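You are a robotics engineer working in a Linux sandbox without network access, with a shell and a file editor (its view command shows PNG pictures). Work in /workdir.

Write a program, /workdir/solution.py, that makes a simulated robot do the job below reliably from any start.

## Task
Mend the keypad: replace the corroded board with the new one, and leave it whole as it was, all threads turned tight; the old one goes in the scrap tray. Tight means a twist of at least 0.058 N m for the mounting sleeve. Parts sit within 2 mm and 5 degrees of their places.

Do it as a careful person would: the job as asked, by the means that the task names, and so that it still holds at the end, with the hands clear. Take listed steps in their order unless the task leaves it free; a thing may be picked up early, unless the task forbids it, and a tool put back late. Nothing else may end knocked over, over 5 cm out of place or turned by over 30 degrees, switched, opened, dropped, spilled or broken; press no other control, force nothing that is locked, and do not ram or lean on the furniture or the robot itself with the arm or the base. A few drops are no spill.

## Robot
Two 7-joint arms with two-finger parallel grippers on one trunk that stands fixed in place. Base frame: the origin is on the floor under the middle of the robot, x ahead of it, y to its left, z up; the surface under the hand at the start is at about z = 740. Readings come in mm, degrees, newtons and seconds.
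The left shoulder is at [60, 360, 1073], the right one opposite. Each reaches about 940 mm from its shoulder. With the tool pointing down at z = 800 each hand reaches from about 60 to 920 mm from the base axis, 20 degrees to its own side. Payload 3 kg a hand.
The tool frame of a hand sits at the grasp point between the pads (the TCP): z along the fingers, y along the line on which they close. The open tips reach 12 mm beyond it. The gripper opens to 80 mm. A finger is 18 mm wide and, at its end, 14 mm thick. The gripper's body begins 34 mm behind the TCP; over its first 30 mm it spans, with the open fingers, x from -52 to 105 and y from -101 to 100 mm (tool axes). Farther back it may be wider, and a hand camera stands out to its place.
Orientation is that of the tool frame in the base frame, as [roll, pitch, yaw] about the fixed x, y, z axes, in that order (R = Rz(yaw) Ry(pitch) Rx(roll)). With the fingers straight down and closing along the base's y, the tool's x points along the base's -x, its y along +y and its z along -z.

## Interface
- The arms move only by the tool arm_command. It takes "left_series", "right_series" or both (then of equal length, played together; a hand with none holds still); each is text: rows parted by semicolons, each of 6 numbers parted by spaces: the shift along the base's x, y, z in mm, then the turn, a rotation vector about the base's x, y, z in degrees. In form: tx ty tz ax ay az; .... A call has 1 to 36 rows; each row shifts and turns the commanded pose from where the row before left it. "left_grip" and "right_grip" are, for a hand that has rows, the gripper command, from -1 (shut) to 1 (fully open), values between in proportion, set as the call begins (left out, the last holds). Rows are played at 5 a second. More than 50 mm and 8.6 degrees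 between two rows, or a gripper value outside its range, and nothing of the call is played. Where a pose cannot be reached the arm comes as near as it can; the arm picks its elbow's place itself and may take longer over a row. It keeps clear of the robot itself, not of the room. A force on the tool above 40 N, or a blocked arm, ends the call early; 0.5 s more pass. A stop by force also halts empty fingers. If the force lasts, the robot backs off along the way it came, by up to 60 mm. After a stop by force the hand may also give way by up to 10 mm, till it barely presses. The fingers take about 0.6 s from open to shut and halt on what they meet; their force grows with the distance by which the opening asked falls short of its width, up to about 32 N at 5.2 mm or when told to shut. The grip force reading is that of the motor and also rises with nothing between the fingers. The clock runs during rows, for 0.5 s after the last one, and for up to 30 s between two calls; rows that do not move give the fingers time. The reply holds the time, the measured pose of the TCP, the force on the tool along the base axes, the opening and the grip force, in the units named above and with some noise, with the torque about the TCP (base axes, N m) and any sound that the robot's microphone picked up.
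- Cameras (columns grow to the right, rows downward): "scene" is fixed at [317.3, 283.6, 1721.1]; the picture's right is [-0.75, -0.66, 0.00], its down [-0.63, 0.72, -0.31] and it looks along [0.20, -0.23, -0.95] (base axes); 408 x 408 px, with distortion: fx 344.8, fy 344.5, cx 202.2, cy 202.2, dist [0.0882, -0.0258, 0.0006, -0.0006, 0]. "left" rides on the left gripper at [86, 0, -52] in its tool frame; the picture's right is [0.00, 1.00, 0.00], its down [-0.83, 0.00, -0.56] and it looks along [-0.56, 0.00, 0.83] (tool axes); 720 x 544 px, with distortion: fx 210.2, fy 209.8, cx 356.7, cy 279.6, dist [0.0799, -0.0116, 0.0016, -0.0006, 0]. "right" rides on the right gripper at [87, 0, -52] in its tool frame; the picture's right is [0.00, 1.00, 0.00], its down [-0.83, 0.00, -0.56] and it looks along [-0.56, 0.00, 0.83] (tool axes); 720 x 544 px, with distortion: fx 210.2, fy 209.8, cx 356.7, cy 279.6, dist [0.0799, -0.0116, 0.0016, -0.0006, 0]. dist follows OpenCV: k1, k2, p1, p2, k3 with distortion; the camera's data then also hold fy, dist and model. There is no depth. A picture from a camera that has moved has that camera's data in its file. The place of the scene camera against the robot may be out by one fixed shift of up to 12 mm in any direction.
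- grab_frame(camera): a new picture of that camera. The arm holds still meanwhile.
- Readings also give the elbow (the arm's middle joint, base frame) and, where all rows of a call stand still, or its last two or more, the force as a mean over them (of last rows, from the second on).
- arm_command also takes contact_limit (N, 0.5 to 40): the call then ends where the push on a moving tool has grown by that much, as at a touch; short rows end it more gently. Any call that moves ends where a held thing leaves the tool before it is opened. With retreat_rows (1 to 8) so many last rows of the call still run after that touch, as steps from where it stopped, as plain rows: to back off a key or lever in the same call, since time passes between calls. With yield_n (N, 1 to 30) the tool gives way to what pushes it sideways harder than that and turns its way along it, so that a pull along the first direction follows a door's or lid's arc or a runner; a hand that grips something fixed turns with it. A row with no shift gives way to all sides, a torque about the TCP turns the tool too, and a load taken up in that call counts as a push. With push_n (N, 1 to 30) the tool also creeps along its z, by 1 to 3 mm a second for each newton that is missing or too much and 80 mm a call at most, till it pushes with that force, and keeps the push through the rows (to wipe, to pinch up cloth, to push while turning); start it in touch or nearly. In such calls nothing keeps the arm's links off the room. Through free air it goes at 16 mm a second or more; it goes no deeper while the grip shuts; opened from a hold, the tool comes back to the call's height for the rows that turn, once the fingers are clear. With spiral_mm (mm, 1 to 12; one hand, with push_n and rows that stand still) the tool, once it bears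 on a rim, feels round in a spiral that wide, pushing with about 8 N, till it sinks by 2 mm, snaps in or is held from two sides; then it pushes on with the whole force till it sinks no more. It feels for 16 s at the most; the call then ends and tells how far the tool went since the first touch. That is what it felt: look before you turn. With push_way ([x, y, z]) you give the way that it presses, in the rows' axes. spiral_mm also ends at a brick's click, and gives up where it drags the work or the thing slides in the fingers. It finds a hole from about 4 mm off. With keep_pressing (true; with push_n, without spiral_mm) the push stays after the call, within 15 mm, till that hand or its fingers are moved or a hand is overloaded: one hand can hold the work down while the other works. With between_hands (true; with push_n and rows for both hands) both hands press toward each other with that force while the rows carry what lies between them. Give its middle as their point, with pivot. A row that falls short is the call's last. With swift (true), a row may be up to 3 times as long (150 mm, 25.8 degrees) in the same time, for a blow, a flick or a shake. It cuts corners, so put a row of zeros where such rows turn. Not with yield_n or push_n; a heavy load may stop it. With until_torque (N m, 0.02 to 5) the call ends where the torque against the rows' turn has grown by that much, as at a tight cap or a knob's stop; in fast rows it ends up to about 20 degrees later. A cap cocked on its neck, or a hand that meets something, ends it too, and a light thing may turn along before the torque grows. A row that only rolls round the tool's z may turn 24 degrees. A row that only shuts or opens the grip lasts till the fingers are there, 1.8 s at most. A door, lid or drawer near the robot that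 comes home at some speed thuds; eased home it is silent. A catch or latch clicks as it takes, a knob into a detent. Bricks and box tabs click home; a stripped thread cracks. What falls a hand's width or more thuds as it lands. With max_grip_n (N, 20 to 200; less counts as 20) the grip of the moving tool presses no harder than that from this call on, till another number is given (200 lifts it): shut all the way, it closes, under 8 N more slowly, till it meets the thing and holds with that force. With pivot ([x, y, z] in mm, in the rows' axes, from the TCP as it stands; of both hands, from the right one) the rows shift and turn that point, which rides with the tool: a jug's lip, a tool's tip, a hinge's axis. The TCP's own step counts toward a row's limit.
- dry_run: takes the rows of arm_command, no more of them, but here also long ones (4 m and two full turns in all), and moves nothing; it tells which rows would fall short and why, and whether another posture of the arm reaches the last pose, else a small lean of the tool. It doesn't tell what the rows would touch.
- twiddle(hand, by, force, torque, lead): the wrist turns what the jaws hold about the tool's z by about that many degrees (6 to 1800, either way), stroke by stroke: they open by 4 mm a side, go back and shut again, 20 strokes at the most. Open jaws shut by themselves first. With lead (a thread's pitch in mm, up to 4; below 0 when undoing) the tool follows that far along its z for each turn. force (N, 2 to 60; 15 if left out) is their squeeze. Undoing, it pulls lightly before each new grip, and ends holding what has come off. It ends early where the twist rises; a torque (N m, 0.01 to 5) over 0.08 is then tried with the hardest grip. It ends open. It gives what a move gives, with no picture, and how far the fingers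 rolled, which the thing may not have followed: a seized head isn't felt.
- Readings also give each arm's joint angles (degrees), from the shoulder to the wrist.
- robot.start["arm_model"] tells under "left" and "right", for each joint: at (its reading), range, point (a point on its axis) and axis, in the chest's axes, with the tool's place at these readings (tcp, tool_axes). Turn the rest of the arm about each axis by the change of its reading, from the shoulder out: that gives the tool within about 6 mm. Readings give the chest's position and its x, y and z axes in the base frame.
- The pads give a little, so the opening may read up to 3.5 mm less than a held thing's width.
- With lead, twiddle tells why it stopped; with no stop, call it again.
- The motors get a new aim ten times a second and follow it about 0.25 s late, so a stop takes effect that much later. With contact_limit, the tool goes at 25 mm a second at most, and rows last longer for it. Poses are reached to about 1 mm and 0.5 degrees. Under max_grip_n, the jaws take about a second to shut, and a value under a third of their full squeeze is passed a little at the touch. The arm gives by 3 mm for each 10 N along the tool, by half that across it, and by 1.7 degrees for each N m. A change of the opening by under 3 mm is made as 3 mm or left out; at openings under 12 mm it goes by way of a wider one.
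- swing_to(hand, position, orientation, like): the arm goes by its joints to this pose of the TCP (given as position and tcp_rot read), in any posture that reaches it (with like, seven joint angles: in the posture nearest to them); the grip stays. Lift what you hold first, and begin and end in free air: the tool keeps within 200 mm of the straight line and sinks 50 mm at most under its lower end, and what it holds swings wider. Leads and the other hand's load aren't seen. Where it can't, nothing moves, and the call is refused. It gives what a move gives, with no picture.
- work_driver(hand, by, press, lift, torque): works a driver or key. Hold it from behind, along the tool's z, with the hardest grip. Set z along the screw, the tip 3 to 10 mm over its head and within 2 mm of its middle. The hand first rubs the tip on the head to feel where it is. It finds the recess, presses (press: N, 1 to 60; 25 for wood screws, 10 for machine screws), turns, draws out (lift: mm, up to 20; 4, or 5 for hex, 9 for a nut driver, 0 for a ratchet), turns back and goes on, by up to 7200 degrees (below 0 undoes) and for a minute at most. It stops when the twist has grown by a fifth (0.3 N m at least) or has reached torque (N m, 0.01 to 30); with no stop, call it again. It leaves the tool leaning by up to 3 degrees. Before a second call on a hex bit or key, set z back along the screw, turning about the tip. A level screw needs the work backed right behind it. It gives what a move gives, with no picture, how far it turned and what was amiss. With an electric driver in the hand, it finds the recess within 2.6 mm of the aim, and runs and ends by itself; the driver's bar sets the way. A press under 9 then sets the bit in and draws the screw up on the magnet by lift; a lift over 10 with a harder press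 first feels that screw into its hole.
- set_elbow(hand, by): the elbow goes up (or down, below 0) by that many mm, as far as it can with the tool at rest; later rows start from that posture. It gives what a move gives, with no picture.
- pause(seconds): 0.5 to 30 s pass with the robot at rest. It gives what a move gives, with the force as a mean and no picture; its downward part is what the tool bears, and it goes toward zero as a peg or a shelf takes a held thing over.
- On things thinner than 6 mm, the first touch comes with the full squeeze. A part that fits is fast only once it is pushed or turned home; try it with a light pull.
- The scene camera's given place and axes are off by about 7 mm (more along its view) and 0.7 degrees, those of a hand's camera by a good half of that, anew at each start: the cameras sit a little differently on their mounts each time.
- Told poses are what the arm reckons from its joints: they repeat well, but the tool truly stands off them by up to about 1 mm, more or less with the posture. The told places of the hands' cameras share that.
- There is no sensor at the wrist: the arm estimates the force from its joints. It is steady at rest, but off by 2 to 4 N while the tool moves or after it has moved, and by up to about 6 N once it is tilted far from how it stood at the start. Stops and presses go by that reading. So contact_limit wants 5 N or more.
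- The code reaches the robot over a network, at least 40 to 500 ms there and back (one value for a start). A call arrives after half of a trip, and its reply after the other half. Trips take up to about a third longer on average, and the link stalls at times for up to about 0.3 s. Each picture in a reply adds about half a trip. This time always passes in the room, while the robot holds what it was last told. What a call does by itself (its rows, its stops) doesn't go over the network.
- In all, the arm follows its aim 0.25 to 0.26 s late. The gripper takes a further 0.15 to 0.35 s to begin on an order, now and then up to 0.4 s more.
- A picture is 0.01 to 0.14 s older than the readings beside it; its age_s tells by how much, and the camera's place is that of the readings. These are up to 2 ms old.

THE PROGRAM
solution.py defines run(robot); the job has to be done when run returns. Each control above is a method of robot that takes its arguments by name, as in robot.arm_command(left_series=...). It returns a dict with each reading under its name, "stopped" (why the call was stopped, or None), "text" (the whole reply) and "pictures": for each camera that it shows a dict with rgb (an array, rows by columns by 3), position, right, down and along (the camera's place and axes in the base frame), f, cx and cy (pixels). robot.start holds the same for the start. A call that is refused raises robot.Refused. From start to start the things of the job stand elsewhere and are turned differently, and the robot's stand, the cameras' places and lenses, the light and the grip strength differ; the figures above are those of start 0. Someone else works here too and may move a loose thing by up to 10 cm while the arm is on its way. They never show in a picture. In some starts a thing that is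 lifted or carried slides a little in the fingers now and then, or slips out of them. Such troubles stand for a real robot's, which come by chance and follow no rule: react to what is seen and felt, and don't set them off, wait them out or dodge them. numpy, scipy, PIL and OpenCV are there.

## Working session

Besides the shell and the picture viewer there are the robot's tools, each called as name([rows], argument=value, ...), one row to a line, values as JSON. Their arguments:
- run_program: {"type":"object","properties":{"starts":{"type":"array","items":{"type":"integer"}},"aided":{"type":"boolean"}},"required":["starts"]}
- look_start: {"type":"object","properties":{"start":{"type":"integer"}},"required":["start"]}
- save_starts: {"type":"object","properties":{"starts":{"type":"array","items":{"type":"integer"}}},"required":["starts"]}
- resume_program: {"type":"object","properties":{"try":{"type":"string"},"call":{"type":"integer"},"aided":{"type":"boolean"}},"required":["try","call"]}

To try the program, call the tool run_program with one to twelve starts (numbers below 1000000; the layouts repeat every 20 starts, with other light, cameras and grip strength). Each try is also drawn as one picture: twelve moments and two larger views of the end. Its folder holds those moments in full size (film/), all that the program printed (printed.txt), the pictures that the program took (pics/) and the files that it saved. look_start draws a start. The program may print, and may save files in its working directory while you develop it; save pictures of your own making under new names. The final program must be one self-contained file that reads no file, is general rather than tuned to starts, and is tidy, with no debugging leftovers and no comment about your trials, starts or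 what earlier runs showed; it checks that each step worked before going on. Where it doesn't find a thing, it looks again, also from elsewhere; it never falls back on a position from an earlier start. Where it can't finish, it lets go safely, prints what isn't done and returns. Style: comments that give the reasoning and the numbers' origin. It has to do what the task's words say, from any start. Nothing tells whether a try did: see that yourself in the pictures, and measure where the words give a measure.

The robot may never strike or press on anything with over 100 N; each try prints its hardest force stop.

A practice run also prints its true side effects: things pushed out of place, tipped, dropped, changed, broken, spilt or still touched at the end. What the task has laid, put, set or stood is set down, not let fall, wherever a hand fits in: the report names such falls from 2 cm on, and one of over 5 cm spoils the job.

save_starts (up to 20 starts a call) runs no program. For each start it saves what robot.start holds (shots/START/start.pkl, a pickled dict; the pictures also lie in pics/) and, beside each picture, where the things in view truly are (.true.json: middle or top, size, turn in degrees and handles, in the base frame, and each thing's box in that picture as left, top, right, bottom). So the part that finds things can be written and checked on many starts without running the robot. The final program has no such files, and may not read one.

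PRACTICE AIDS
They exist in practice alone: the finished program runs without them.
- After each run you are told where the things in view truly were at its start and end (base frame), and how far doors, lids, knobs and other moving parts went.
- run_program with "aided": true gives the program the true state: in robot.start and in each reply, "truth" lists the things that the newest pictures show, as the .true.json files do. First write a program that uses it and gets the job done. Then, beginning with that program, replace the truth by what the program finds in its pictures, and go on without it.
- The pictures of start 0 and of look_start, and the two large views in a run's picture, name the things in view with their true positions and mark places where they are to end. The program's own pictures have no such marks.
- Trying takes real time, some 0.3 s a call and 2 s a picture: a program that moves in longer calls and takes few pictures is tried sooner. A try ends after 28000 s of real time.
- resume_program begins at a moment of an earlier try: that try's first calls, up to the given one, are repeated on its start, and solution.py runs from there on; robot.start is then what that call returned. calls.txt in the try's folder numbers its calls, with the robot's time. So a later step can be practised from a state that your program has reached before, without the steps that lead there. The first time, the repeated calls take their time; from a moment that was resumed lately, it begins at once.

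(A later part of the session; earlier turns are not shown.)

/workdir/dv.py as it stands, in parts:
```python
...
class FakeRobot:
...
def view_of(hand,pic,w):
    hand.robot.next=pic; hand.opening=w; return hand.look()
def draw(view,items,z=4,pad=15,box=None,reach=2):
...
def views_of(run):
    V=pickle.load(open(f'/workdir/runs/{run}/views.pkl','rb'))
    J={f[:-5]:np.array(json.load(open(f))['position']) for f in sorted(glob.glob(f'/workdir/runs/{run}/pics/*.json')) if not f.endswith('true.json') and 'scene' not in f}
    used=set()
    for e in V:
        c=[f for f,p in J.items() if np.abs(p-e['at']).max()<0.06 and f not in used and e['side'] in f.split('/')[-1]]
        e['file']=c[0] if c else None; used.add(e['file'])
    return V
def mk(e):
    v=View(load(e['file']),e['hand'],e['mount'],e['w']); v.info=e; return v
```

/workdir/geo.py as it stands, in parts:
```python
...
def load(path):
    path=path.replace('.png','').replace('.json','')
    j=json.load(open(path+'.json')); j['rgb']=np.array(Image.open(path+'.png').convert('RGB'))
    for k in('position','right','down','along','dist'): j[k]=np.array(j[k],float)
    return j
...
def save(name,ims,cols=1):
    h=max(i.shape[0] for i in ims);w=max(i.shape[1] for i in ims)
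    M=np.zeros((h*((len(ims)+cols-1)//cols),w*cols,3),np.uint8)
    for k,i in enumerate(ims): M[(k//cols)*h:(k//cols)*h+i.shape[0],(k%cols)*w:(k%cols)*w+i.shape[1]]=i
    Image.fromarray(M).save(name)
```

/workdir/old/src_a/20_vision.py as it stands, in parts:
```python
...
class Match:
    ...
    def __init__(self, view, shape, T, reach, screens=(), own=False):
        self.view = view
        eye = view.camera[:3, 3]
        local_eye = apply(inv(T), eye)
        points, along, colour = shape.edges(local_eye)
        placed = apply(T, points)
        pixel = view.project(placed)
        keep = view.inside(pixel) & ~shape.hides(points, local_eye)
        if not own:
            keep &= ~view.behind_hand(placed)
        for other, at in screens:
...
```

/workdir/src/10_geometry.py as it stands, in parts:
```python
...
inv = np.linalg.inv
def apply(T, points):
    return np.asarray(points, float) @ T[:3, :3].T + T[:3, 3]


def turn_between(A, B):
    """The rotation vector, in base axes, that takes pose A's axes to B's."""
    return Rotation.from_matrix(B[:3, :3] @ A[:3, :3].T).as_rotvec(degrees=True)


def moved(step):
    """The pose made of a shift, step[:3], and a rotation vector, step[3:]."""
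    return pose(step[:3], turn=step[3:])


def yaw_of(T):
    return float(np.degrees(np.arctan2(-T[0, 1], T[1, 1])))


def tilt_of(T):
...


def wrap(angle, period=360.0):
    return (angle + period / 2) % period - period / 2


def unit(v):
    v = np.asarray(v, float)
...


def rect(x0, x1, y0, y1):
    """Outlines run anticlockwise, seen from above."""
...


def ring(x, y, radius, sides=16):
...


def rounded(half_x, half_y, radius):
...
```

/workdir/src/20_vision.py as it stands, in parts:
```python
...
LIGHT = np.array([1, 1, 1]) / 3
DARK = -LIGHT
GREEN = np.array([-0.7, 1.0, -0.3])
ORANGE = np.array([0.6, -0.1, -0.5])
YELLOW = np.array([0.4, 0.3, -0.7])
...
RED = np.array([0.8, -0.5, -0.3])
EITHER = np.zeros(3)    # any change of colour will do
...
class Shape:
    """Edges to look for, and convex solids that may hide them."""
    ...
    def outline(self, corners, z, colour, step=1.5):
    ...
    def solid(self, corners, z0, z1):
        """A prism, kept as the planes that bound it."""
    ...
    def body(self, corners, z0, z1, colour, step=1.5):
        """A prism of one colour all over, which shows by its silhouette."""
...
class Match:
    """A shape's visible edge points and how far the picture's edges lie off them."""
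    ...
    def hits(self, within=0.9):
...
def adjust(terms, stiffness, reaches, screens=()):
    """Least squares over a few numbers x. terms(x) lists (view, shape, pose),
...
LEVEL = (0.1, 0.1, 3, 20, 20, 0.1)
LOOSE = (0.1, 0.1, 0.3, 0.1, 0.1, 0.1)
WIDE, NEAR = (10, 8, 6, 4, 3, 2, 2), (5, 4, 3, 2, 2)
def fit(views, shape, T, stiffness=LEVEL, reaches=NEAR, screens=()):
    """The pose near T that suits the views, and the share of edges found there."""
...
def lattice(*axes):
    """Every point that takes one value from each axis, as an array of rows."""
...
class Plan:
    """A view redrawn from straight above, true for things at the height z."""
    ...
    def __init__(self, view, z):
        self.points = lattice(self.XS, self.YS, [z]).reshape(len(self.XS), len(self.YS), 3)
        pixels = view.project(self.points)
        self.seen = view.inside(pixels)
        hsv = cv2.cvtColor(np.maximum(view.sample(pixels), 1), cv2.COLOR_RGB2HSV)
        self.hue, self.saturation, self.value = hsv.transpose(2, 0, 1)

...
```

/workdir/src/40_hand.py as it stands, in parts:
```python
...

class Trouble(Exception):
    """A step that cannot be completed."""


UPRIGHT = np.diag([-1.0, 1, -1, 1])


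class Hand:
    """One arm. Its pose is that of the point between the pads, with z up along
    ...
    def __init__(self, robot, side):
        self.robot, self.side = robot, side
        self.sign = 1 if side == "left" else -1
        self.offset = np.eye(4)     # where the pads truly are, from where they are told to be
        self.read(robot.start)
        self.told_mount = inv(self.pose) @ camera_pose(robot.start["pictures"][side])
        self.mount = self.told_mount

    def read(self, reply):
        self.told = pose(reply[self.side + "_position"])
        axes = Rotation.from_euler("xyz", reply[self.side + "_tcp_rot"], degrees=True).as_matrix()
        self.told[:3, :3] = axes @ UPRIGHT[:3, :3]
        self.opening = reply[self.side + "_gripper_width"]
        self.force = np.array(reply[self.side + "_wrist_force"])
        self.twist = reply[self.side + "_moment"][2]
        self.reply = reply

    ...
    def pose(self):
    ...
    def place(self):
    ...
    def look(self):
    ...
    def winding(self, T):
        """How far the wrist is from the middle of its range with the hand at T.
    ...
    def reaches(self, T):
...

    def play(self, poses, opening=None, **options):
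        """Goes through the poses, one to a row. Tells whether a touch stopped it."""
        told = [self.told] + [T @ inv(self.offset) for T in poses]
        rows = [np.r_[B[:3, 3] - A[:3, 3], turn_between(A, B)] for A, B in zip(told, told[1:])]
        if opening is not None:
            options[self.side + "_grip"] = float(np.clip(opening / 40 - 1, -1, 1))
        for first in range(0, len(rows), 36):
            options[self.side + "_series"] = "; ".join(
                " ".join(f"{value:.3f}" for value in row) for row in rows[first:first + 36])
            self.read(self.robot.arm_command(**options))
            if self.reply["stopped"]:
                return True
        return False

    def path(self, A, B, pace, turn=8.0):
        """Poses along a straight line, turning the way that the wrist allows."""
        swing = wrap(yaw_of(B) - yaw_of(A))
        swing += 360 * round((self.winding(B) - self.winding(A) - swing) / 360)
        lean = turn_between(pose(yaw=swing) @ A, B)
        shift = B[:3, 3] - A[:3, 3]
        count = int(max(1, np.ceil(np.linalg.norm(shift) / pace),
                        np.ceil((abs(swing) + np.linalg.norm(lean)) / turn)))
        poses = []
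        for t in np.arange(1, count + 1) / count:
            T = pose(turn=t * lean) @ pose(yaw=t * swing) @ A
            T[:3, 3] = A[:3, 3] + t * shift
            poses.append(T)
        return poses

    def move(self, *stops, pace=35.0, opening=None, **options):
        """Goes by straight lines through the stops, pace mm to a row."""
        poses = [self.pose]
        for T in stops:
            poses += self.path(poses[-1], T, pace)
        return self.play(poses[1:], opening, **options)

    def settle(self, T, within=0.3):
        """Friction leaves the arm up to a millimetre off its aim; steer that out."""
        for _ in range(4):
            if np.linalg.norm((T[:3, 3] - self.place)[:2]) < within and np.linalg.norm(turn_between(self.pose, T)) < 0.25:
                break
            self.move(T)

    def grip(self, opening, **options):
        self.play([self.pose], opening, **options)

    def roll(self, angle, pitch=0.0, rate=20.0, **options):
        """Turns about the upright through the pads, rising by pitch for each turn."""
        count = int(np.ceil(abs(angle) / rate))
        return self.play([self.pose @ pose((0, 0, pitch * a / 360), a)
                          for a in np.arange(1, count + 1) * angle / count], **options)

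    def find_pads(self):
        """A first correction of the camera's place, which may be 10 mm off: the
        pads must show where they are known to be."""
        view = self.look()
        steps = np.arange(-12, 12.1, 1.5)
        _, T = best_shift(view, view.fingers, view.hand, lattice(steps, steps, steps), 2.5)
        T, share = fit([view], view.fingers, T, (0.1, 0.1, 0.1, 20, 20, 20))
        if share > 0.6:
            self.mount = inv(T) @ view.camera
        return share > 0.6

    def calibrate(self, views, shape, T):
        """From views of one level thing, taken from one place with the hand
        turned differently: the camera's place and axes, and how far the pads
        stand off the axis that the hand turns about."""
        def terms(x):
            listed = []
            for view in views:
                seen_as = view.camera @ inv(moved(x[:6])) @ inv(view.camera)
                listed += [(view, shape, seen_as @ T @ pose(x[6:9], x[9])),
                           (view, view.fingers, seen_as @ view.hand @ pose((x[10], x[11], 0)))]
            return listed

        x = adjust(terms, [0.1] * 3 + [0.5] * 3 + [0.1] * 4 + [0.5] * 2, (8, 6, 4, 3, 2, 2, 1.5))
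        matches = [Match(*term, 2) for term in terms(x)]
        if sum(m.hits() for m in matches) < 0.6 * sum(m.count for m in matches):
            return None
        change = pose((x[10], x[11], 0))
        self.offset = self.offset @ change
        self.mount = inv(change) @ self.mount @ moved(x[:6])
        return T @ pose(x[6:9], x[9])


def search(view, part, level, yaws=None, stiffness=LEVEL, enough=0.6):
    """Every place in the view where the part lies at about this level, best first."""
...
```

View /workdir/pics/a.png

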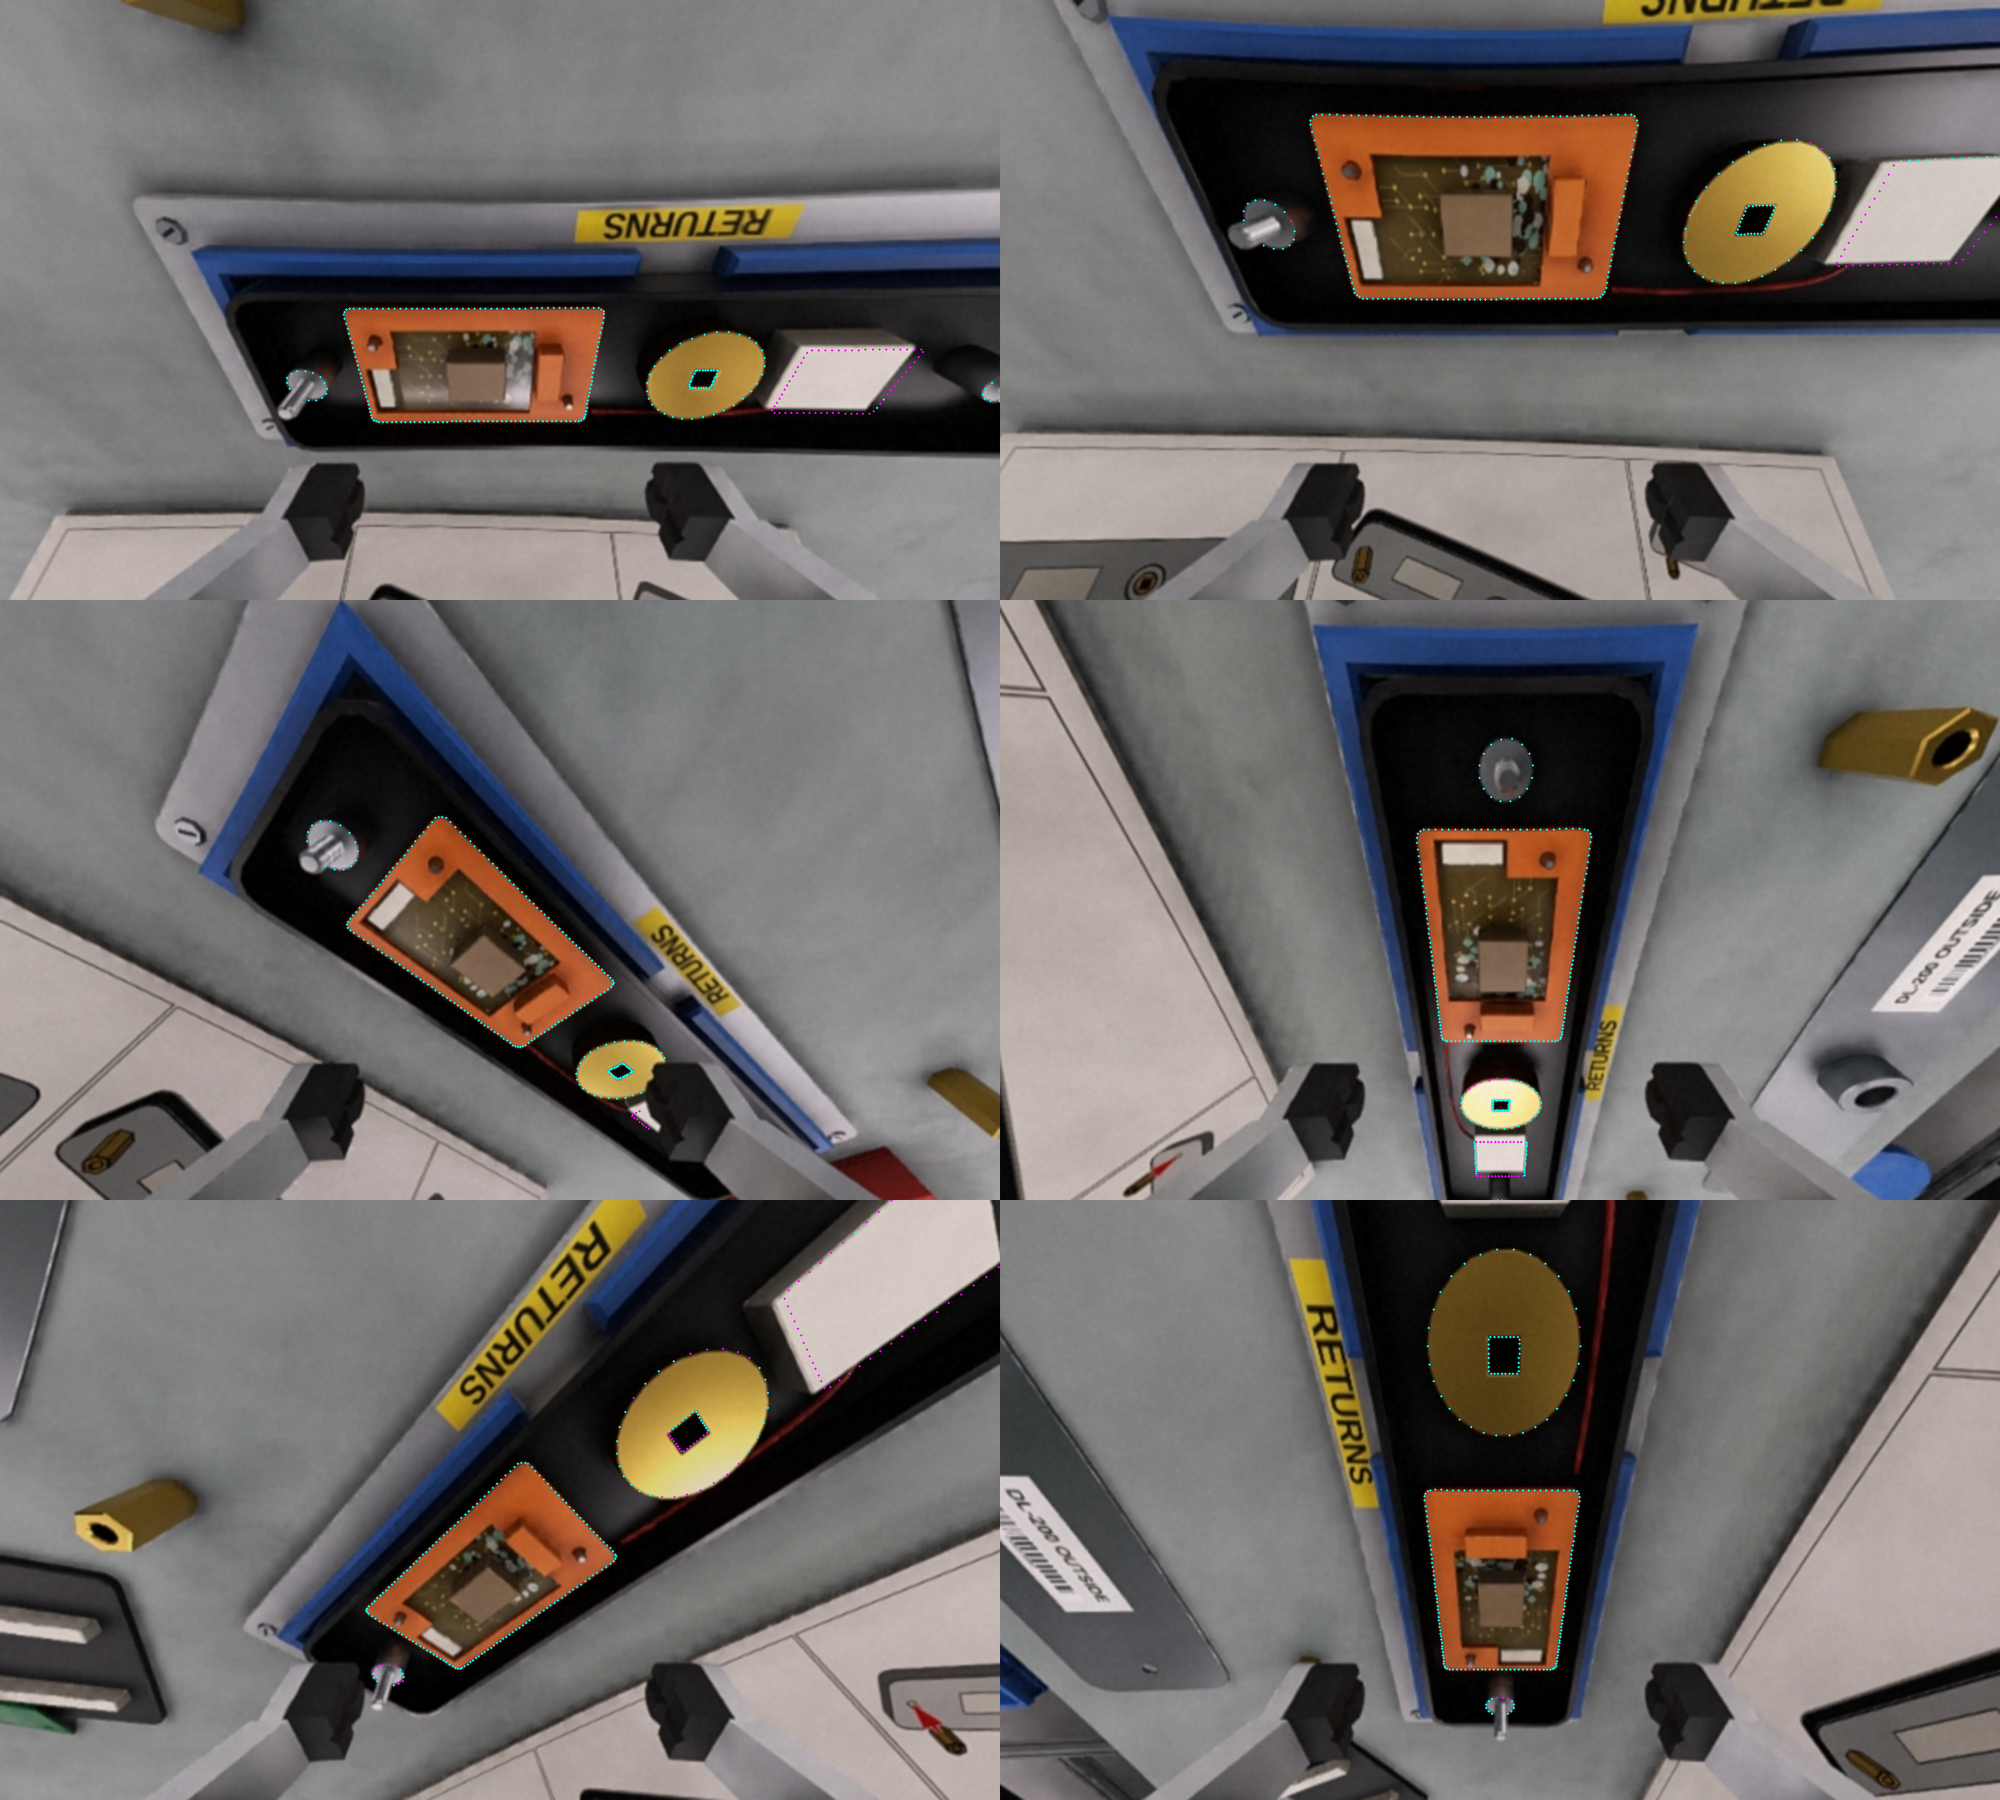

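```bash
cd /workdir && cat > src/30_parts.py <<'E'


# ---------------------------------------------------------------- the parts
# Sizes are measured in pictures of the parts. A part's origin is the middle of
# its underside; x runs across the panel, away from the robot, and y along it.
# The panel's own origin is on the bench under its middle.

BENCH = 740.0               # given with the task; refined when the panel is found
STUDS = {"left": 112.0, "right": -132.0}
STUD_TOP, PIN_TOP = 44.0, 24.0
BOARD_SEAT, RETAINER_SEAT = pose((0, -70, 15)), pose((0, -70, 17))
PLATE_SEAT = pose((0, 0, 28))
SLEEVE_SEAT = 29.5          # screwed home
PITCH, THREAD = 1.0, 3.3    # a sleeve rises 1 mm a turn and is free after 3.3 mm
FIXTURE = rect(-59, 59, -180, 180)
BENCH_EDGE = -245.0         # the bench's front edge, from the panel's middle


class Part:
    """A thing, and where it was last seen.
    tint: hue, its spread, and the ranges of saturation and brightness of a
      patch that gives the thing away; area: that patch's range of size, mm2;
      mark: where the patch's middle is on the thing.
    grasps: poses of the hand on the thing, each with the width held there.
    period: the turn after which the thing looks the same."""

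    def __init__(self, name, shape, tint, area, mark, half=(0, 0), grasps=(), period=360):
        self.name, self.shape, self.tint, self.area = name, shape, tint, area
        self.mark, self.half, self.grasps, self.period = np.array(mark, float), half, grasps, period
        self.pose = None


def plate_shape(z=0.0):
    shape = Shape().outline(rounded(36, 150, 12.8), z + 1.5, EITHER, 3).solid(rounded(36, 150, 12.8), z, z + 1.5)
    shape.outline(rect(-14.1, 14.1, -92.1, -27.9), z + 1.5, LIGHT, 2)                   # label
    shape.outline(ring(0, 15, 8.2), z + 15.2, DARK).outline(ring(0, 15, 15.1, 24), z + 15.5, EITHER, 3)
    return shape.solid(ring(0, 15, 15), z, z + 15.2)                                    # boss


def shut_panel():
    """Found by the yellow label on its fixture."""
    shape = plate_shape(PLATE_SEAT[2, 3])
    for y in STUDS.values():
        shape.outline(ring(0, y, 3.55, 12), SLEEVE_SEAT + 29.9, DARK)                   # a sleeve's bore
        shape.solid(ring(0, y, 8.0), SLEEVE_SEAT, SLEEVE_SEAT + 29.9)
    return Part("panel", shape, (50, 12, (0.55, 1), (60, 400)), (250, 1400), (-51, 0, 8))


def housing_shape():
    """What stays in the open housing: brass hub, white box and the studs' collars."""
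    shape = Shape().outline(ring(0, 15, 20.1, 32), 24.8, YELLOW, 2).outline(rect(-4.15, 4.15, 10.85, 19.15), 24.8, DARK, 1)
    shape.outline(rect(-14, 14, 42, 78), 24.5, LIGHT, 2)
    for y in STUDS.values():
        shape.outline(ring(0, y, 6.95, 24), 27.8, LIGHT).solid(ring(0, y, 2.8, 8), 28, STUD_TOP)
    return shape


def sleeve(side):
    """A hexagon 14 mm across flats and 30 mm tall, held by its upper half."""
    shape = Shape().body(ring(0, 0, 8.0, 6), 0, 30, YELLOW, 1.0).outline(ring(0, 0, 3.55, 12), 29.9, DARK)
    return Part(side + " sleeve", shape, (44, 14, (0.4, 1), (20, 400)), (80, 1500), (0, 0, 15), (8, 8),
                [(pose((0, 0, 20.5), yaw), 14) for yaw in range(-120, 240, 60)], 60)


# The pads reach 9.2 mm past the hand's point. The grasps below keep them about
# 2 mm off the surface round the handle.

def plate():
    """Held by its round boss, found by its white label."""
    return Part("back plate", plate_shape(), (0, 180, (0, 0.2), (165, 999)), (500, 2600), (0, -60, 1.5), (36, 150),
                [(pose((0, 15, 13), yaw), 30) for yaw in (0, 45, -45, 90, -90)])


def retainer():
    """Held by the ends of its tab: a finger does not fit between tab and can.
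    The pads sit 3 mm off the tab's middle to miss the pin beside it."""
    window = np.array([(-18, -31), (-1, -31), (-1, -43), (22, -43), (22, 22), (-18, 22)], float)
    shape = Shape().outline(rounded(27, 46, 3), 2.5, ORANGE, 2).outline(window, 2.5, -ORANGE, 2)
    shape.outline(rect(-12.8, 8.8, 23.1, 31.7), 10.4, EITHER, 2).solid(rect(-12.8, 8.8, 23.1, 31.7), 0, 10.4)
    return Part("retainer", shape, (21, 9, (0.55, 1), (70, 400)), (1200, 6500), (0, 0, 2.5), (27, 46),
                [(pose((-2, 24.5, 13.3), yaw), 22) for yaw in (90, -90)])


def board(name, colour, tint):
    """Held by its shielding can. The holes would also fit the wrong way round:
    only the white connector tells its ends apart."""
    shape = Shape().outline(rect(-26, 26, -45, 45), 1.6, colour, 2)
    shape.outline(rect(-9, 9, -11, 11), 12, EITHER).solid(rect(-9, 9, -11, 11), 0, 12)
    shape.outline(rect(0, 20, -42, -35), 3, LIGHT, 1.0)
    for side in (1, -1):
        shape.outline(ring(14 * side, 37 * side, 2.4, 8), 1.6, -colour)
    return Part(name, shape, tint, (1200, 6500), (0, 0, 2), (26, 45),
                [(pose((0, 0, 12.6), yaw), 18 if yaw % 180 else 22) for yaw in (0, 90, -90, 180)])


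def tray():
    shape = Shape().body(rect(-55, 55, -75, 75), 0, 28, RED, 3)
    return Part("scrap tray", shape, (0, 11, (0.55, 1), (35, 400)), (7000, 40000), (0, 0, 14), (55, 75), period=180)
E
python - <<'E'
s=open('/workdir/src/40_hand.py').read()
a=s.index('    def play('); b=s.index('    def path(')
s=s[:a]+'''    def play(self, poses, opening=None, **options):
        """Goes through the poses, one to a row. Tells whether it was stopped."""
        told = [T @ inv(self.offset) for T in [self.aim] + poses]
        rows = [np.r_[B[:3, 3] - A[:3, 3], turn_between(A, B)] for A, B in zip(told, told[1:])]
        if opening is not None:
            options[self.side + "_grip"] = float(np.clip(opening / 40 - 1, -1, 1))
        for first in range(0, len(rows), 36):
            options[self.side + "_series"] = "; ".join(
                " ".join(f"{value:.3f}" for value in row) for row in rows[first:first + 36])
            self.read(self.robot.arm_command(**options))
            if self.reply["stopped"]:
                break
        stopped = bool(self.reply["stopped"]) or np.linalg.norm(self.place - poses[-1][:3, 3]) > 6
        self.aim = self.pose if stopped or "push_n" in options else poses[-1]
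        # Jaws that were told to shut close up when their load is gone.
        if self.load and self.opening < self.load - 4:
            self.load = None
            raise Mishap("it slipped out of the fingers")
        return stopped

'''+s[b:]
a=s.index('    def move('); b=s.index('    def find_pads(')
s=s[:a]+'''    def move(self, *stops, pace=35.0, opening=None, **options):
        """Goes by straight lines through the stops, pace mm to a row."""
        poses = [self.aim]
        for T in stops:
            poses += self.path(poses[-1], T, pace)
        return self.play(poses[1:], opening, **options)

    def feel(self, shift, limit=6.0):
        """Goes on by this shift until something pushes back. The force reading
        wanders by up to 4 N, hence the limit."""
        start, way = self.aim, unit(shift)
        touched = self.move(pose(shift) @ start, pace=3.0, contact_limit=limit)
        if touched:     # the robot then keeps its aim on the line, level with the hand
            self.aim = pose(way * ((self.place - start[:3, 3]) @ way)) @ start
        return touched

    def settle(self, T):
        """Friction leaves the arm up to a millimetre off its aim. Steer that out,
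        down to the 0.3 mm or so by which it stirs at any order."""
        self.move(T)
        for _ in range(3):
            off, turn = T[:3, 3] - self.place, turn_between(self.pose, T)
            if np.linalg.norm(off[:2]) < 0.45 and abs(turn[2]) < 0.25:
                break
            self.move(pose(0.7 * off) @ self.aim @ pose(yaw=0.7 * turn[2]))

    def shut(self, force=200):
        self.play([self.aim], 0, max_grip_n=force)

    def open(self, opening):
        self.load = None
        self.play([self.aim], opening)

    def roll(self, angle, pitch=0.0, rate=20.0, **options):
        """Turns about the line through the fingers, rising by pitch for each turn."""
        count = int(np.ceil(abs(angle) / rate))
        return count > 0 and self.play([self.aim @ pose((0, 0, pitch * a / 360), a)
                                        for a in np.arange(1, count + 1) * angle / count], **options)

'''+s[b:]
s=s.replace('''        self.told_mount = inv(self.pose)''','''        self.aim = self.pose        # where the arm was last told to be
        self.load = None            # the width of what it carries
        self.told_mount = inv(self.pose)''')
s=s.replace('''        self.offset = self.offset @ change
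''','''        self.offset, self.aim = self.offset @ change, self.aim @ change
''')
s=s.replace('''        self.force = np.array(reply[self.side + "_wrist_force"])
        self.twist = reply[self.side + "_moment"][2]
''','')
s=s.replace('''class Trouble(Exception):
    """A step that cannot be completed."""
''','''class Trouble(Exception):
    """A step cannot be completed."""


class Mishap(Trouble):
    """One attempt went wrong; the step can be begun afresh."""
''')
open('/workdir/src/40_hand.py','w').write(s)
g=open('/workdir/src/10_geometry.py').read()
g=g.replace('''def wrap(''','''def raised(T, by):
    return pose((0, 0, by)) @ T


def at_height(T, z):
    return raised(T, z - T[2, 3])


def levelled(T):
    return pose(T[:3, 3], yaw_of(T))


def apart(A, B):
    """The distance between two poses as seen from above."""
    return float(np.hypot(*(A[:2, 3] - B[:2, 3])))


def wrap(''')
open('/workdir/src/10_geometry.py','w').write(g)
E
cat > src/50_job.py <<'E'


# ---------------------------------------------------------------- the job

TRAVEL = 88.0   # an empty hand's height over the bench: its tips clear the sleeves by 19 mm
CARRY = 48.0    # a carried part's: just over the studs, so that nothing can fall far
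STROKE = 180.0  # three flats of a sleeve's hexagon


class Job:
    def __init__(self, robot):
        self.left, self.right = Hand(robot, "left"), Hand(robot, "right")
        self.panel, self.tray = shut_panel(), tray()
        self.sleeves = {side: sleeve(side) for side in STUDS}
        self.plate, self.retainer = plate(), retainer()
        self.new = board("new board", GREEN, (145, 30, (0.25, 1), (15, 200)))
        self.old = board("corroded board", EITHER, (52, 16, (0.3, 1), (25, 150)))
        self.working = None

    @property
    def bench(self):
        return self.panel.pose[2, 3]

    def over(self, x, y, z, yaw=0.0):
        return self.panel.pose @ pose((x, y, z), yaw)

    # ------------------------------------------------------------ getting about

    def travel(self, hand, T, opening=None):
        """Takes an empty hand up, across and down to T."""
        if self.working not in (None, hand):
            self.rest(self.working)
        self.working = hand
        high = self.bench + TRAVEL
        stops = [T]
        if apart(hand.aim, T) > 25 or abs(wrap(yaw_of(T) - yaw_of(hand.aim))) > 20:
            stops = [at_height(S, high) for S in (hand.aim, T) if S[2, 3] < high - 1] + [T]
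            if hand.aim[2, 3] < high - 1:   # the fingers may still be round something
                hand.move(stops.pop(0))
        if hand.move(*stops, opening=opening):
            raise Mishap("the hand was stopped on its way")

    def rest(self, hand):
        """Out of the other hand's way, beside the panel."""
        self.working = None
        self.travel(hand, self.over(-130, 400 * hand.sign, 150))
        self.working = None

    def carry(self, hand, held, T):
        """Takes the held part up, across and to T."""
        part = hand.aim @ held
        high = max(self.bench + CARRY, T[2, 3])
        stops = [at_height(T, high), T]
        if part[2, 3] < high - 1:
            stops.insert(0, at_height(part, high))
        if hand.move(*[S @ inv(held) for S in stops], pace=20):
            raise Mishap("it was stopped on its way")

    # ------------------------------------------------------------ finding things

    def survey(self):
        """Finds the panel, and calibrates each camera over its own sleeve."""
        for hand in (self.left, self.right):
            lookout = pose((420, 240 * hand.sign, BENCH + 240))
            hand.move(at_height(lookout, max(hand.place[2], BENCH + 270)), lookout, opening=80)
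            for shift in (0, -40, -80):     # dark things behind the pads can mislead
                if shift:
                    hand.move(pose((shift, 0, 0)) @ lookout)
                if hand.find_pads():
                    break
        for x, y in ((420, 240), (360, 120), (480, 120), (420, 360)):
            self.left.move(pose((x, y, BENCH + 240)))
            found = search(self.left.look(), self.panel, BENCH, np.arange(-45, 46, 3), enough=0.5)
            if found:
                break
        else:
            raise Trouble("the panel is not to be seen")
        self.panel.pose = found[0][0]
        self.working = self.right
        for hand in (self.left, self.right):
            self.calibrate(hand)

    def calibrate(self, hand):
        for x in (-60, -90, -30):
            self.travel(hand, self.over(x, STUDS[hand.side] / 2, 130))
            found = search(hand.look(), self.panel, self.bench, yaw_of(self.panel.pose) + np.arange(-3, 4), enough=0.5)
            if not found:
                continue
            self.panel.pose, views = found[0][0], []
            for yaw, opening in ((-120, 80), (-30, 50), (60, 26)):
                hand.move(self.over(0, STUDS[hand.side], 100, yaw * hand.sign), opening=opening)
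                views.append(hand.look())
            T = hand.calibrate(views, self.panel.shape, self.panel.pose)
            if T is not None:
                self.panel.pose = T
                return
        raise Trouble(f"the {hand.side} camera cannot be calibrated")

    def track_panel(self, view, shape, screens=()):
        """The panel has 2 mm of play in its fixture, and each arm errs in its own
        way, so it is measured afresh from wherever a hand is about to work."""
        T, share = fit([view], shape, self.panel.pose, (0.7, 0.7, 3, 30, 30, 2), NEAR, screens)
        if share > 0.5 and apart(T, self.panel.pose) < 6:
            self.panel.pose = levelled(T)
        return share > 0.5

    def recognise(self, view, part, T, screens=()):
        """The part's pose if it is within a few millimetres of T, else None."""
        T, share = fit([view], part.shape, T, LOOSE, WIDE, screens)
        if tilt_of(T) < (8 if part.period == 60 else 2):    # within the fit's own scatter
            T, share = fit([view], part.shape, levelled(T), LEVEL, NEAR, screens)
        return T if share > 0.55 else None

    def seek(self, part, hand):
        """Looks for the part from above its last place, then from all round."""
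        last = part.pose if part.pose is not None else self.over(-60, 270 * hand.sign, 0)
        start = apply(inv(self.panel.pose), last[:3, 3])
        other = self.left if hand is self.right else self.right
        lookouts = [(hand, min(start[0], 40) - 50, start[1], 170), (hand, -150, start[1], 210),
                    (hand, -20, 280 * hand.sign, 210), (hand, -130, 0, 210), (hand, -20, 0, 170),
                    (other, -130, 250 * other.sign, 210), (hand, -150, 380 * hand.sign, 210)]
        twins = [twin.pose for twin in self.sleeves.values() if twin is not part and part.period == 60]
        for looker, x, y, z in lookouts:
            if not looker.reaches(self.over(x, y, z)):
                continue
            self.travel(looker, self.over(x, y, z), 80)
            found = [T for T, _ in search(looker.look(), part, self.bench, stiffness=LOOSE, enough=0.65)
                     if -8 < T[2, 3] - self.bench < 60 and tilt_of(T) < 50
                     and all(apart(T, twin) > 12 for twin in twins)]
            if found:
                part.pose = found[0]
                return
        raise Trouble(f"the {part.name} is not to be found")

    def free_spot(self, hand, part, x, y):
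        """The pose on the bare bench, before the panel, nearest to (x, y)."""
        taken = [(self.panel.pose, FIXTURE)]
        for other in (*self.sleeves.values(), self.plate, self.retainer):
            if other is not part and other.pose is not None:
                taken.append((other.pose, rect(-other.half[0], other.half[0], -other.half[1], other.half[1])))
        for look_y in (0.5 * y, 200 * hand.sign):
            self.travel(hand, self.over(-130, look_y, 200), 80)
            room = Plan(hand.look(), self.bench).room(taken)
            spots = [self.over(a, b, 0) for a, b, _ in sorted(
                lattice(np.arange(BENCH_EDGE + 20 + part.half[0], -60, 5), np.arange(-300, 350, 5), [0]),
                key=lambda p: np.hypot(p[0] - x, p[1] - y))]
            for T in spots:
                # 14 mm to spare for the fingers; sleeves need more, being narrower than they.
                if hand.reaches(T) and room(T, np.maximum(np.add(part.half, 10), (22, 30))):
                    return T
        raise Trouble(f"there is no room for the {part.name}")

    # ------------------------------------------------------------ handling parts

    def choose_grasp(self, hand, part, goal):
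        """The grasp that the wrist allows at both ends, turned least. Far turns
        would bring the hand's long side near the leaflet."""
        def cost(grasp):
            ends = [part.pose @ grasp] + ([] if part.period == 60 else [goal @ grasp])
            if not all(hand.reaches(T) for T in ends):
                return np.inf
            return sum(abs(yaw_of(T)) ** 2 for T in ends) - yaw_of(grasp) * (part is self.retainer) * 100
        grasp, width = min(part.grasps, key=lambda item: cost(item[0]))
        return (grasp, width) if cost(grasp) < np.inf else (None, None)

    def take(self, hand, part, goal):
        """Grips the part, which may have been moved since it was last seen.
        Returns its pose in the hand."""
        for _ in range(6):
            if part.pose is None:
                self.seek(part, hand)
            grasp, width = self.choose_grasp(hand, part, goal)
            if grasp is None:
                raise Trouble(f"the {part.name} is out of reach")
            self.travel(hand, part.pose @ raised(grasp, 28), width + 11)
            view = hand.look()
            T = self.recognise(view, part, part.pose)
            if T is None:
                self.seek(part, hand)
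                continue
            near = apart(T, part.pose) < 5 and np.linalg.norm(turn_between(T, part.pose)) < 8
            part.pose = T
            if near:
                break
        else:
            raise Mishap("it does not lie still")
        hand.move(part.pose @ raised(grasp, 13))
        up = part.pose[:3, 2]
        if hand.feel(-13 * up, 8):
            if ((hand.place - (part.pose @ grasp)[:3, 3]) @ up) > 2.5:
                raise Mishap("the fingers met something")
            hand.move(pose(up) @ hand.aim)
        hand.shut()
        if abs(hand.opening - width) > 2.5:
            hand.open(width + 11)
            raise Mishap("the fingers did not close on its handle")
        hand.load = width
        held = inv(hand.pose) @ part.pose
        # Closing centres the handle between the pads and squares it to them.
        return pose((held[0, 3] - inv(grasp)[0, 3], 0, held[2, 3] - inv(grasp)[2, 3])) @ inv(grasp)

    def in_hand(self, view, part, held):
        """Where the part is in the hand now: it may have slid."""
        def terms(x):
            return [(view, part.shape, view.hand @ moved(x) @ held)]
        x = adjust(terms, (0.5, 1.5, 0.5, 1.5, 0.4, 1.0), WIDE)
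        match = Match(*terms(x)[0], 2)
        if match.hits() < 0.45 * max(25, match.count):
            return None
        return moved(x) @ held

    def lift(self, hand, part, held):
        """Raises the part straight up to the carrying height."""
        by = self.bench + CARRY - part.pose[2, 3]
        if hand.feel((0, 0, min(by, 18)), 15):
            raise Mishap("it sticks")
        hand.move(raised(hand.aim, max(0, by - 18)), pace=15)
        seen = self.in_hand(hand.look(), part, held)
        return held if seen is None else seen

    def aimed(self, hand, part, held, goal):
        """The goal; for a sleeve, turned so that the hand ends at yaw 0."""
        return pose(goal[:3, 3], yaw_of(held)) if part.period == 60 else goal

    def set_down(self, hand, part, held, goal):
        goal = self.aimed(hand, part, held, goal)
        self.carry(hand, held, raised(goal, 12))
        seen = self.in_hand(hand.look(), part, held)
        held = held if seen is None else seen
        hand.move(raised(goal, 7) @ inv(held))
        hand.feel((0, 0, -12))
        part.pose = levelled(hand.pose @ held)
        self.let_go(hand)

    def let_go(self, hand):
        hand.open(hand.opening + 9)
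        hand.move(raised(hand.aim, 28), pace=15)

    def insert(self, hand, part, held, seat, top, landmarks):
        """Lowers the part to its seat over pins or studs whose tips are at the height top."""
        lead = top - seat[2, 3]
        self.carry(hand, held, raised(self.aimed(hand, part, held, self.panel.pose @ seat), lead + 6))
        for _ in range(4):
            view = hand.look()
            seen = self.in_hand(view, part, held)
            held = held if seen is None else seen
            if landmarks is not None:
                self.track_panel(view, landmarks, [(part.shape, view.hand @ held)])
            goal = self.aimed(hand, part, held, self.panel.pose @ seat) @ inv(held)
            hand.settle(raised(goal, lead + 2))
            hand.feel((0, 0, -lead - 5))
            if hand.place[2] - goal[2, 3] > 2.5:
                hand.play([hand.aim] * 5, push_n=6, spiral_mm=3, push_way=[0, 0, -1])
            if hand.place[2] - goal[2, 3] < 2.5:
                part.pose = self.panel.pose @ seat
                return self.let_go(hand)
            hand.move(at_height(hand.aim, goal[2, 3] + lead + 6), pace=8)
        raise Mishap("it does not go on")

    def attempt(self, hand, part, action):
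        """Runs the action, and begins it afresh after a mishap."""
        for _ in range(5):
            try:
                return action()
            except Mishap as mishap:
                print(f"{part.name}: {mishap}")
                if hand.load:
                    hand.feel((0, 0, -70))
                self.let_go(hand)
        raise Trouble(f"the {part.name} keeps going wrong")

    def confirm(self, hand, part, goal, within, depth):
        T = self.recognise(hand.look(), part, goal)
        if T is None or apart(T, goal) > within or abs(T[2, 3] - goal[2, 3]) > depth or tilt_of(T) > 3:
            part.pose = goal if T is None else T
            raise Mishap("it does not lie where it should")
        part.pose = T

    def park(self, hand, part, spot, held=None):
        def action():
            grip = self.lift(hand, part, self.take(hand, part, spot) if held is None or not hand.load else held)
            self.set_down(hand, part, grip, spot)
            self.confirm(hand, part, part.pose, 8, 3)
        self.attempt(hand, part, action)

    def mount(self, hand, part, seat, top, landmarks):
        def action():
            held = self.lift(hand, part, self.take(hand, part, self.panel.pose @ seat))
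            self.insert(hand, part, held, seat, top, landmarks)
            self.confirm(hand, part, part.pose, 2, 2)
        self.attempt(hand, part, action)

    # ------------------------------------------------------------ threads

    def stroke_ends(self, hand, part):
        """The hand's poses at a stroke's clockwise and anticlockwise end, both
        square to the flats and well within the wrist's range."""
        yaw = wrap(yaw_of(part.pose), 60) - 30 * hand.sign
        grip = raised(part.pose, 20.5)[:3, 3]
        return pose(grip, yaw - STROKE / 2), pose(grip, yaw + STROKE / 2)

    def unscrew(self, hand):
        part = self.sleeves[hand.side]
        spot = self.free_spot(hand, part, -85, 185 * hand.sign)
        part.pose = self.over(0, STUDS[hand.side], SLEEVE_SEAT)
        held = self.take(hand, part, spot)
        start, _ = self.stroke_ends(hand, part)
        hand.roll(wrap(yaw_of(start) - yaw_of(hand.aim)) % 360, PITCH) if False else None
        for k in range(8):
            hand.open(24)
            hand.roll(hand.winding(start) - hand.winding(hand.aim))
            hand.move(raised(start, min(THREAD, k * PITCH * STROKE / 360)))
            hand.shut()
            hand.roll(STROKE, PITCH)
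        hand.load = 14
        part.pose = hand.aim @ pose((0, 0, -20.5))
        self.park(hand, part, spot, pose((0, 0, -20.5)))

    def screw(self, hand):
        part = self.sleeves[hand.side]
        self.mount(hand, part, pose((0, STUDS[hand.side], SLEEVE_SEAT + THREAD)), STUD_TOP, self.plate_on)
        _, start = self.stroke_ends(hand, part)
        hand.move(raised(start, 28), start, opening=24)
        for k in range(12):
            hand.shut(20)
            flats, end = hand.opening, hand.winding(start) - STROKE
            while hand.winding(hand.aim) - end > 5:
                stopped = hand.roll(end - hand.winding(hand.aim), PITCH, 12, until_torque=0.2)
                for _ in range(3 if stopped else 0):
                    if hand.opening < flats + 0.35:
                        hand.roll(-8)
                if hand.opening >= flats + 0.35:
                    print("tight after", k, hand.winding(start) - hand.winding(hand.aim))
                    return self.let_go(hand)
            hand.open(24)
            hand.roll(hand.winding(start) - hand.winding(hand.aim))
            hand.move(start)
        raise Trouble("not tight")

    # ------------------------------------------------------------ the steps

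    def look_at_housing(self, hand, y, yaw=0.0):
        self.travel(hand, self.over(0, y, 66, yaw), 60)
        if not self.track_panel(hand.look(), housing_shape()):
            print("housing not seen")

    def remove_plate(self):
        spot = self.free_spot(self.left, self.plate, -107, 0)
        self.plate.pose = self.panel.pose @ PLATE_SEAT
        self.park(self.left, self.plate, spot)

    def remove_retainer(self):
        spot = self.free_spot(self.right, self.retainer, -100, -70)
        self.look_at_housing(self.right, -70)
        self.retainer.pose = self.panel.pose @ RETAINER_SEAT
        self.park(self.right, self.retainer, spot)

    def scrap_old_board(self):
        self.seek(self.tray, self.left)
        self.old.pose = self.panel.pose @ BOARD_SEAT
        self.park(self.left, self.old, pose(self.tray.pose[:3, 3] * (1, 1, 0) + (0, 0, self.bench + 3), wrap(yaw_of(self.tray.pose), 180)))

    def fit_new_board(self):
        self.look_at_housing(self.right, -70)
        self.mount(self.right, self.new, BOARD_SEAT, PIN_TOP, housing_shape())

    def fit_retainer(self):
        self.mount(self.right, self.retainer, RETAINER_SEAT, PIN_TOP + 3, housing_shape())

    def fit_plate(self):
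        self.look_at_housing(self.left, 15)
        self.mount(self.left, self.plate, PLATE_SEAT, STUD_TOP, None)
        self.plate_on = plate_shape(PLATE_SEAT[2, 3])

    def steps(self):
        return [("find the panel", self.survey),
                ("take off the right sleeve", lambda: self.unscrew(self.right)),
                ("take off the left sleeve", lambda: self.unscrew(self.left)),
                ("take off the back plate", self.remove_plate),
                ("take out the retainer", self.remove_retainer),
                ("put the corroded board in the scrap tray", self.scrap_old_board),
                ("put in the new board", self.fit_new_board),
                ("put back the retainer", self.fit_retainer),
                ("put back the back plate", self.fit_plate),
                ("screw the left sleeve tight", lambda: self.screw(self.left)),
                ("screw the right sleeve tight", lambda: self.screw(self.right))]


def run(robot):
    job = Job(robot)
    for name, step in job.steps():
        step()
    job.rest(job.working)
E
python - <<'E'
s=open('/workdir/src/20_vision.py').read()
s=s.replace('''        self.points = lattice(self.XS''','''        self.view = view
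        self.points = lattice(self.XS''')
s+='''
    def room(self, taken):
        """A test whether a rectangle (pose, half sizes) shows bare bench all over
        and misses the outlines in taken (pose, corners)."""
        bare = self.seen & (self.saturation < 0.25) & (self.value > 70) & (self.value < 195)
        bare = cv2.morphologyEx(bare.astype(np.uint8), cv2.MORPH_CLOSE, np.ones((2, 2)))
        for T, corners in taken:
            cv2.fillConvexPoly(bare, self.cells(apply(T, np.c_[corners, np.zeros(len(corners))]))[:, ::-1], 0)

        def free(T, half):
            spread = lattice(*(np.linspace(-h, h, int(h / 2) + 1) for h in half), [0])
            rows, columns = self.cells(apply(T, spread)).T
            return bool(bare[rows, columns].all())
        return free

    def cells(self, points):
        at = np.round((points[:, :2] - (self.XS[0], self.YS[0])) / self.CELL)
        return np.clip(at, 0, (len(self.XS) - 1, len(self.YS) - 1)).astype(np.int32)
'''
open('/workdir/src/20_vision.py','w').write(s)
s=open('/workdir/src/50_job.py').read()
s=s.replace('''        hand.roll(wrap(yaw_of(start) - yaw_of(hand.aim)) % 360, PITCH) if False else None\n''','')
open('/workdir/src/50_job.py','w').write(s)
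E
cat > t14.py <<'E'
from dv import *
M=pickle.load(open('dev/mounts.pkl','rb'))
for s in [0,1,2,3,4,5,6,9,10,15,16,19]:
    d=pickle.load(open(f'runs/007_start{s}/log.pkl','rb')); r=FakeRobot(d['start']); h=Hand(r,'left'); h.mount=UPRIGHT@M[s,'left']
    o=[]
    for e in d['log']:
        if e['side']=='left' and e['tag'] in('over','tray'):
            v=view_of(h,e['pic'],e['w']); f=search(v,tray(),740,None,LOOSE); t=[t for t in d['start']['truth'] if t['name']=='scrap tray' and 'centre' in t][0]
            o.append('%s y%.1f t%.1f %.2f'%((f[0][0][:3,3]-t['centre']+(0,0,14)).round(1),wrap(yaw_of(f[0][0]),180),tilt_of(f[0][0]),f[0][1]) if f else None)
    print(s,o)
V=views_of('008_start6')
for e in V[3:]:
    v=mk(e); t=[t for t in e['truth'] if t['name']=='mounting sleeve' and t['centre'][1]>0]
    if not t or e['n']<13: continue
    t=t[0]; T0=pose(np.array(t['centre'])-(0,0,15),t['yaw']+90); S=sleeve('l').shape
    T,q=fit([v],S,T0,LOOSE,WIDE); T2,q2=fit([v],S,T0,LEVEL,WIDE)
    print(e['n'],e['w'],(T[:3,3]-T0[:3,3]),np.degrees(T[:2,2]),'%.1f %.2f'%(wrap(yaw_of(T)-yaw_of(T0),60),q),'| in hand',(inv(v.hand)@T)[:3,3],(inv(v.hand)@T2)[:3,3],'%.2f'%q2)
save('pics/a.png',[draw(mk(e),[(S,fit([mk(e)],S,pose(np.array(t['centre'])-(0,0,15),t['yaw']+90),LOOSE,WIDE)[0])],z=5,box=(290,260,430,440)) for e in [V[k] for k in (6,10,11,12,16,-1)] for t in [t for t in e['truth'] if t['name']=='mounting sleeve' and t['centre'][1]>0]],3)
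E
python t14.py
```

```text
0 ['[ 0.6  2.4 -1.6] y0.2 t0.2 0.94', '[ 0.5 -0.1 -0.3] y-0.0 t0.5 0.88']
1 ['[ 1.4  2.  -1.9] y0.0 t0.1 0.92', '[ 0.7 -0.1 -1. ] y-0.0 t0.8 0.87']
2 ['[ 1.5  1.8 -2. ] y-0.1 t0.1 0.87', '[ 0.5 -0.5 -0.5] y-0.1 t0.5 0.87']
3 ['[ 1.5  2.  -1.4] y-0.1 t0.2 0.99', '[ 0.6 -0.2 -0.9] y-0.1 t0.6 0.93']
4 ['[ 1.   1.8 -1.4] y0.1 t0.0 0.96', '[ 0.9 -0.3 -0.9] y-0.0 t0.1 0.93']
5 ['[ 0.4  2.2 -1.3] y-0.1 t0.3 0.99', '[ 0.4  0.2 -0.8] y0.0 t0.0 1.00']
6 ['[ 0.5  1.8 -1.6] y-0.2 t0.3 1.00', '[-0.5  0.1 -0.9] y-0.0 t0.3 0.87']
9 ['[ 2.   3.6 -3.2] y0.1 t0.1 0.90', '[ 4.8  0.5 -1.8] y1.0 t10.0 0.77']
10 ['[ 1.3  2.4 -1.6] y-0.1 t0.2 0.97', '[ 5.7  1.  -2.2] y1.0 t9.8 0.77']
15 ['[ 1.2  2.  -1.2] y-0.2 t0.4 1.00', '[ 6.   0.8 -2.3] y1.0 t9.9 0.79']
16 ['[ 0.9  1.8 -1.9] y0.1 t0.1 0.98', '[ 0.4 -0.2 -1.1] y-0.0 t0.5 0.98']
19 ['[ 1.2  2.6 -1.2] y-0.0 t0.1 0.89', '[ 0.7 -0.3  0.2] y0.1 t0.7 0.87']
23 23.9 [-1.69 -2.43 -1.79] [-0.25 -0.79] -1.0 0.97 | in hand [  3.79   0.4  -22.14] [  1.86   0.14 -20.88] 0.72
60 23.9 [-1.15 -2.07 -1.61] [-0.28 -1.11] -0.7 0.95 | in hand [  3.12  -0.13 -22.06] [  1.68  -0.35 -20.95] 0.78
70 23.9 [-1.85 -1.97 -1.33] [-0.54 -1.27] 1.3 0.96 | in hand [  3.46   0.27 -22.07] [  2.22   0.37 -21.17] 0.75
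76 14.1 [ 0.9   2.88 -1.85] [0.1  0.17] -0.7 0.95 | in hand [  3.63  -0.02 -21.92] [ -0.11  -0.24 -20.21] 0.49
81 13.7 [-1.72  3.74 -1.88] [ 0.72 -0.72] -0.2 0.92 | in hand [  2.55  -0.18 -21.92] [  0.37  -0.37 -20.17] 0.52
84 13.7 [ 3.15  0.66 -1.62] [ 0.27 -0.43] 0.7 0.93 | in hand [  2.6    0.11 -22.04] [  0.42  -0.21 -20.74] 0.57
91 13.7 [ 2.16  0.5  -2.  ] [ 0.32 -0.7 ] -0.5 0.84 | in hand [  2.32   0.29 -21.9 ] [ -1.78  -0.02 -20.11] 0.55
99 13.7 [ 2.43  1.14 -0.73] [ 0.38 -0.77] 0.3 0.91 | in hand [  2.33   0.27 -21.93] [  1.41  -0.11 -21.43] 0.79
106 13.7 [ 2.72  1.07 -0.84] [ 0.45 -0.64] -0.5 0.80 | in hand [  2.06   0.21 -21.84] [  1.05  -0.14 -21.28] 0.77
114 13.7 [ 2.58  1.16 -2.05] [-0.39 -0.48] -0.4 0.94 | in hand [  2.56   0.13 -22.05] [ -2.05  -0.03 -20.14] 0.54
118 13.7 [ 3.78  0.63 -1.77] [-0.66 -0.6 ] 1.5 0.97 | in hand [  3.02   0.18 -22.22] [ -0.9   -0.05 -20.63] 0.62
123 13.7 [ 3.25  0.53 -1.46] [-0.42 -0.35] 0.7 0.96 | in hand [  2.83   0.1  -22.16] [ -0.09  -0.06 -20.92] 0.63
131 13.7 [ 3.41  0.93 -1.58] [-0.49 -0.54] 1.6 0.95 | in hand [  2.89   0.18 -22.17] [ -0.44  -0.09 -20.79] 0.62
135 13.7 [ 2.35  0.42 -0.96] [ 0.52 -0.61] -0.6 0.89 | in hand [  2.1    0.13 -21.89] [  0.88  -0.22 -21.22] 0.76
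137 23.9 [ 2.67  0.23 -1.12] [ 0.63 -0.23] 0.1 0.96 | in hand [  2.42  -0.06 -22.06] [  1.5   -0.24 -21.46] 0.93
139 29.6 [ 3.84  0.33 -3.21] [ 0.72 -0.12] -0.1 0.94 | in hand [  3.41  -0.35 -63.84] [  0.09  -0.47 -60.69] 0.67
```

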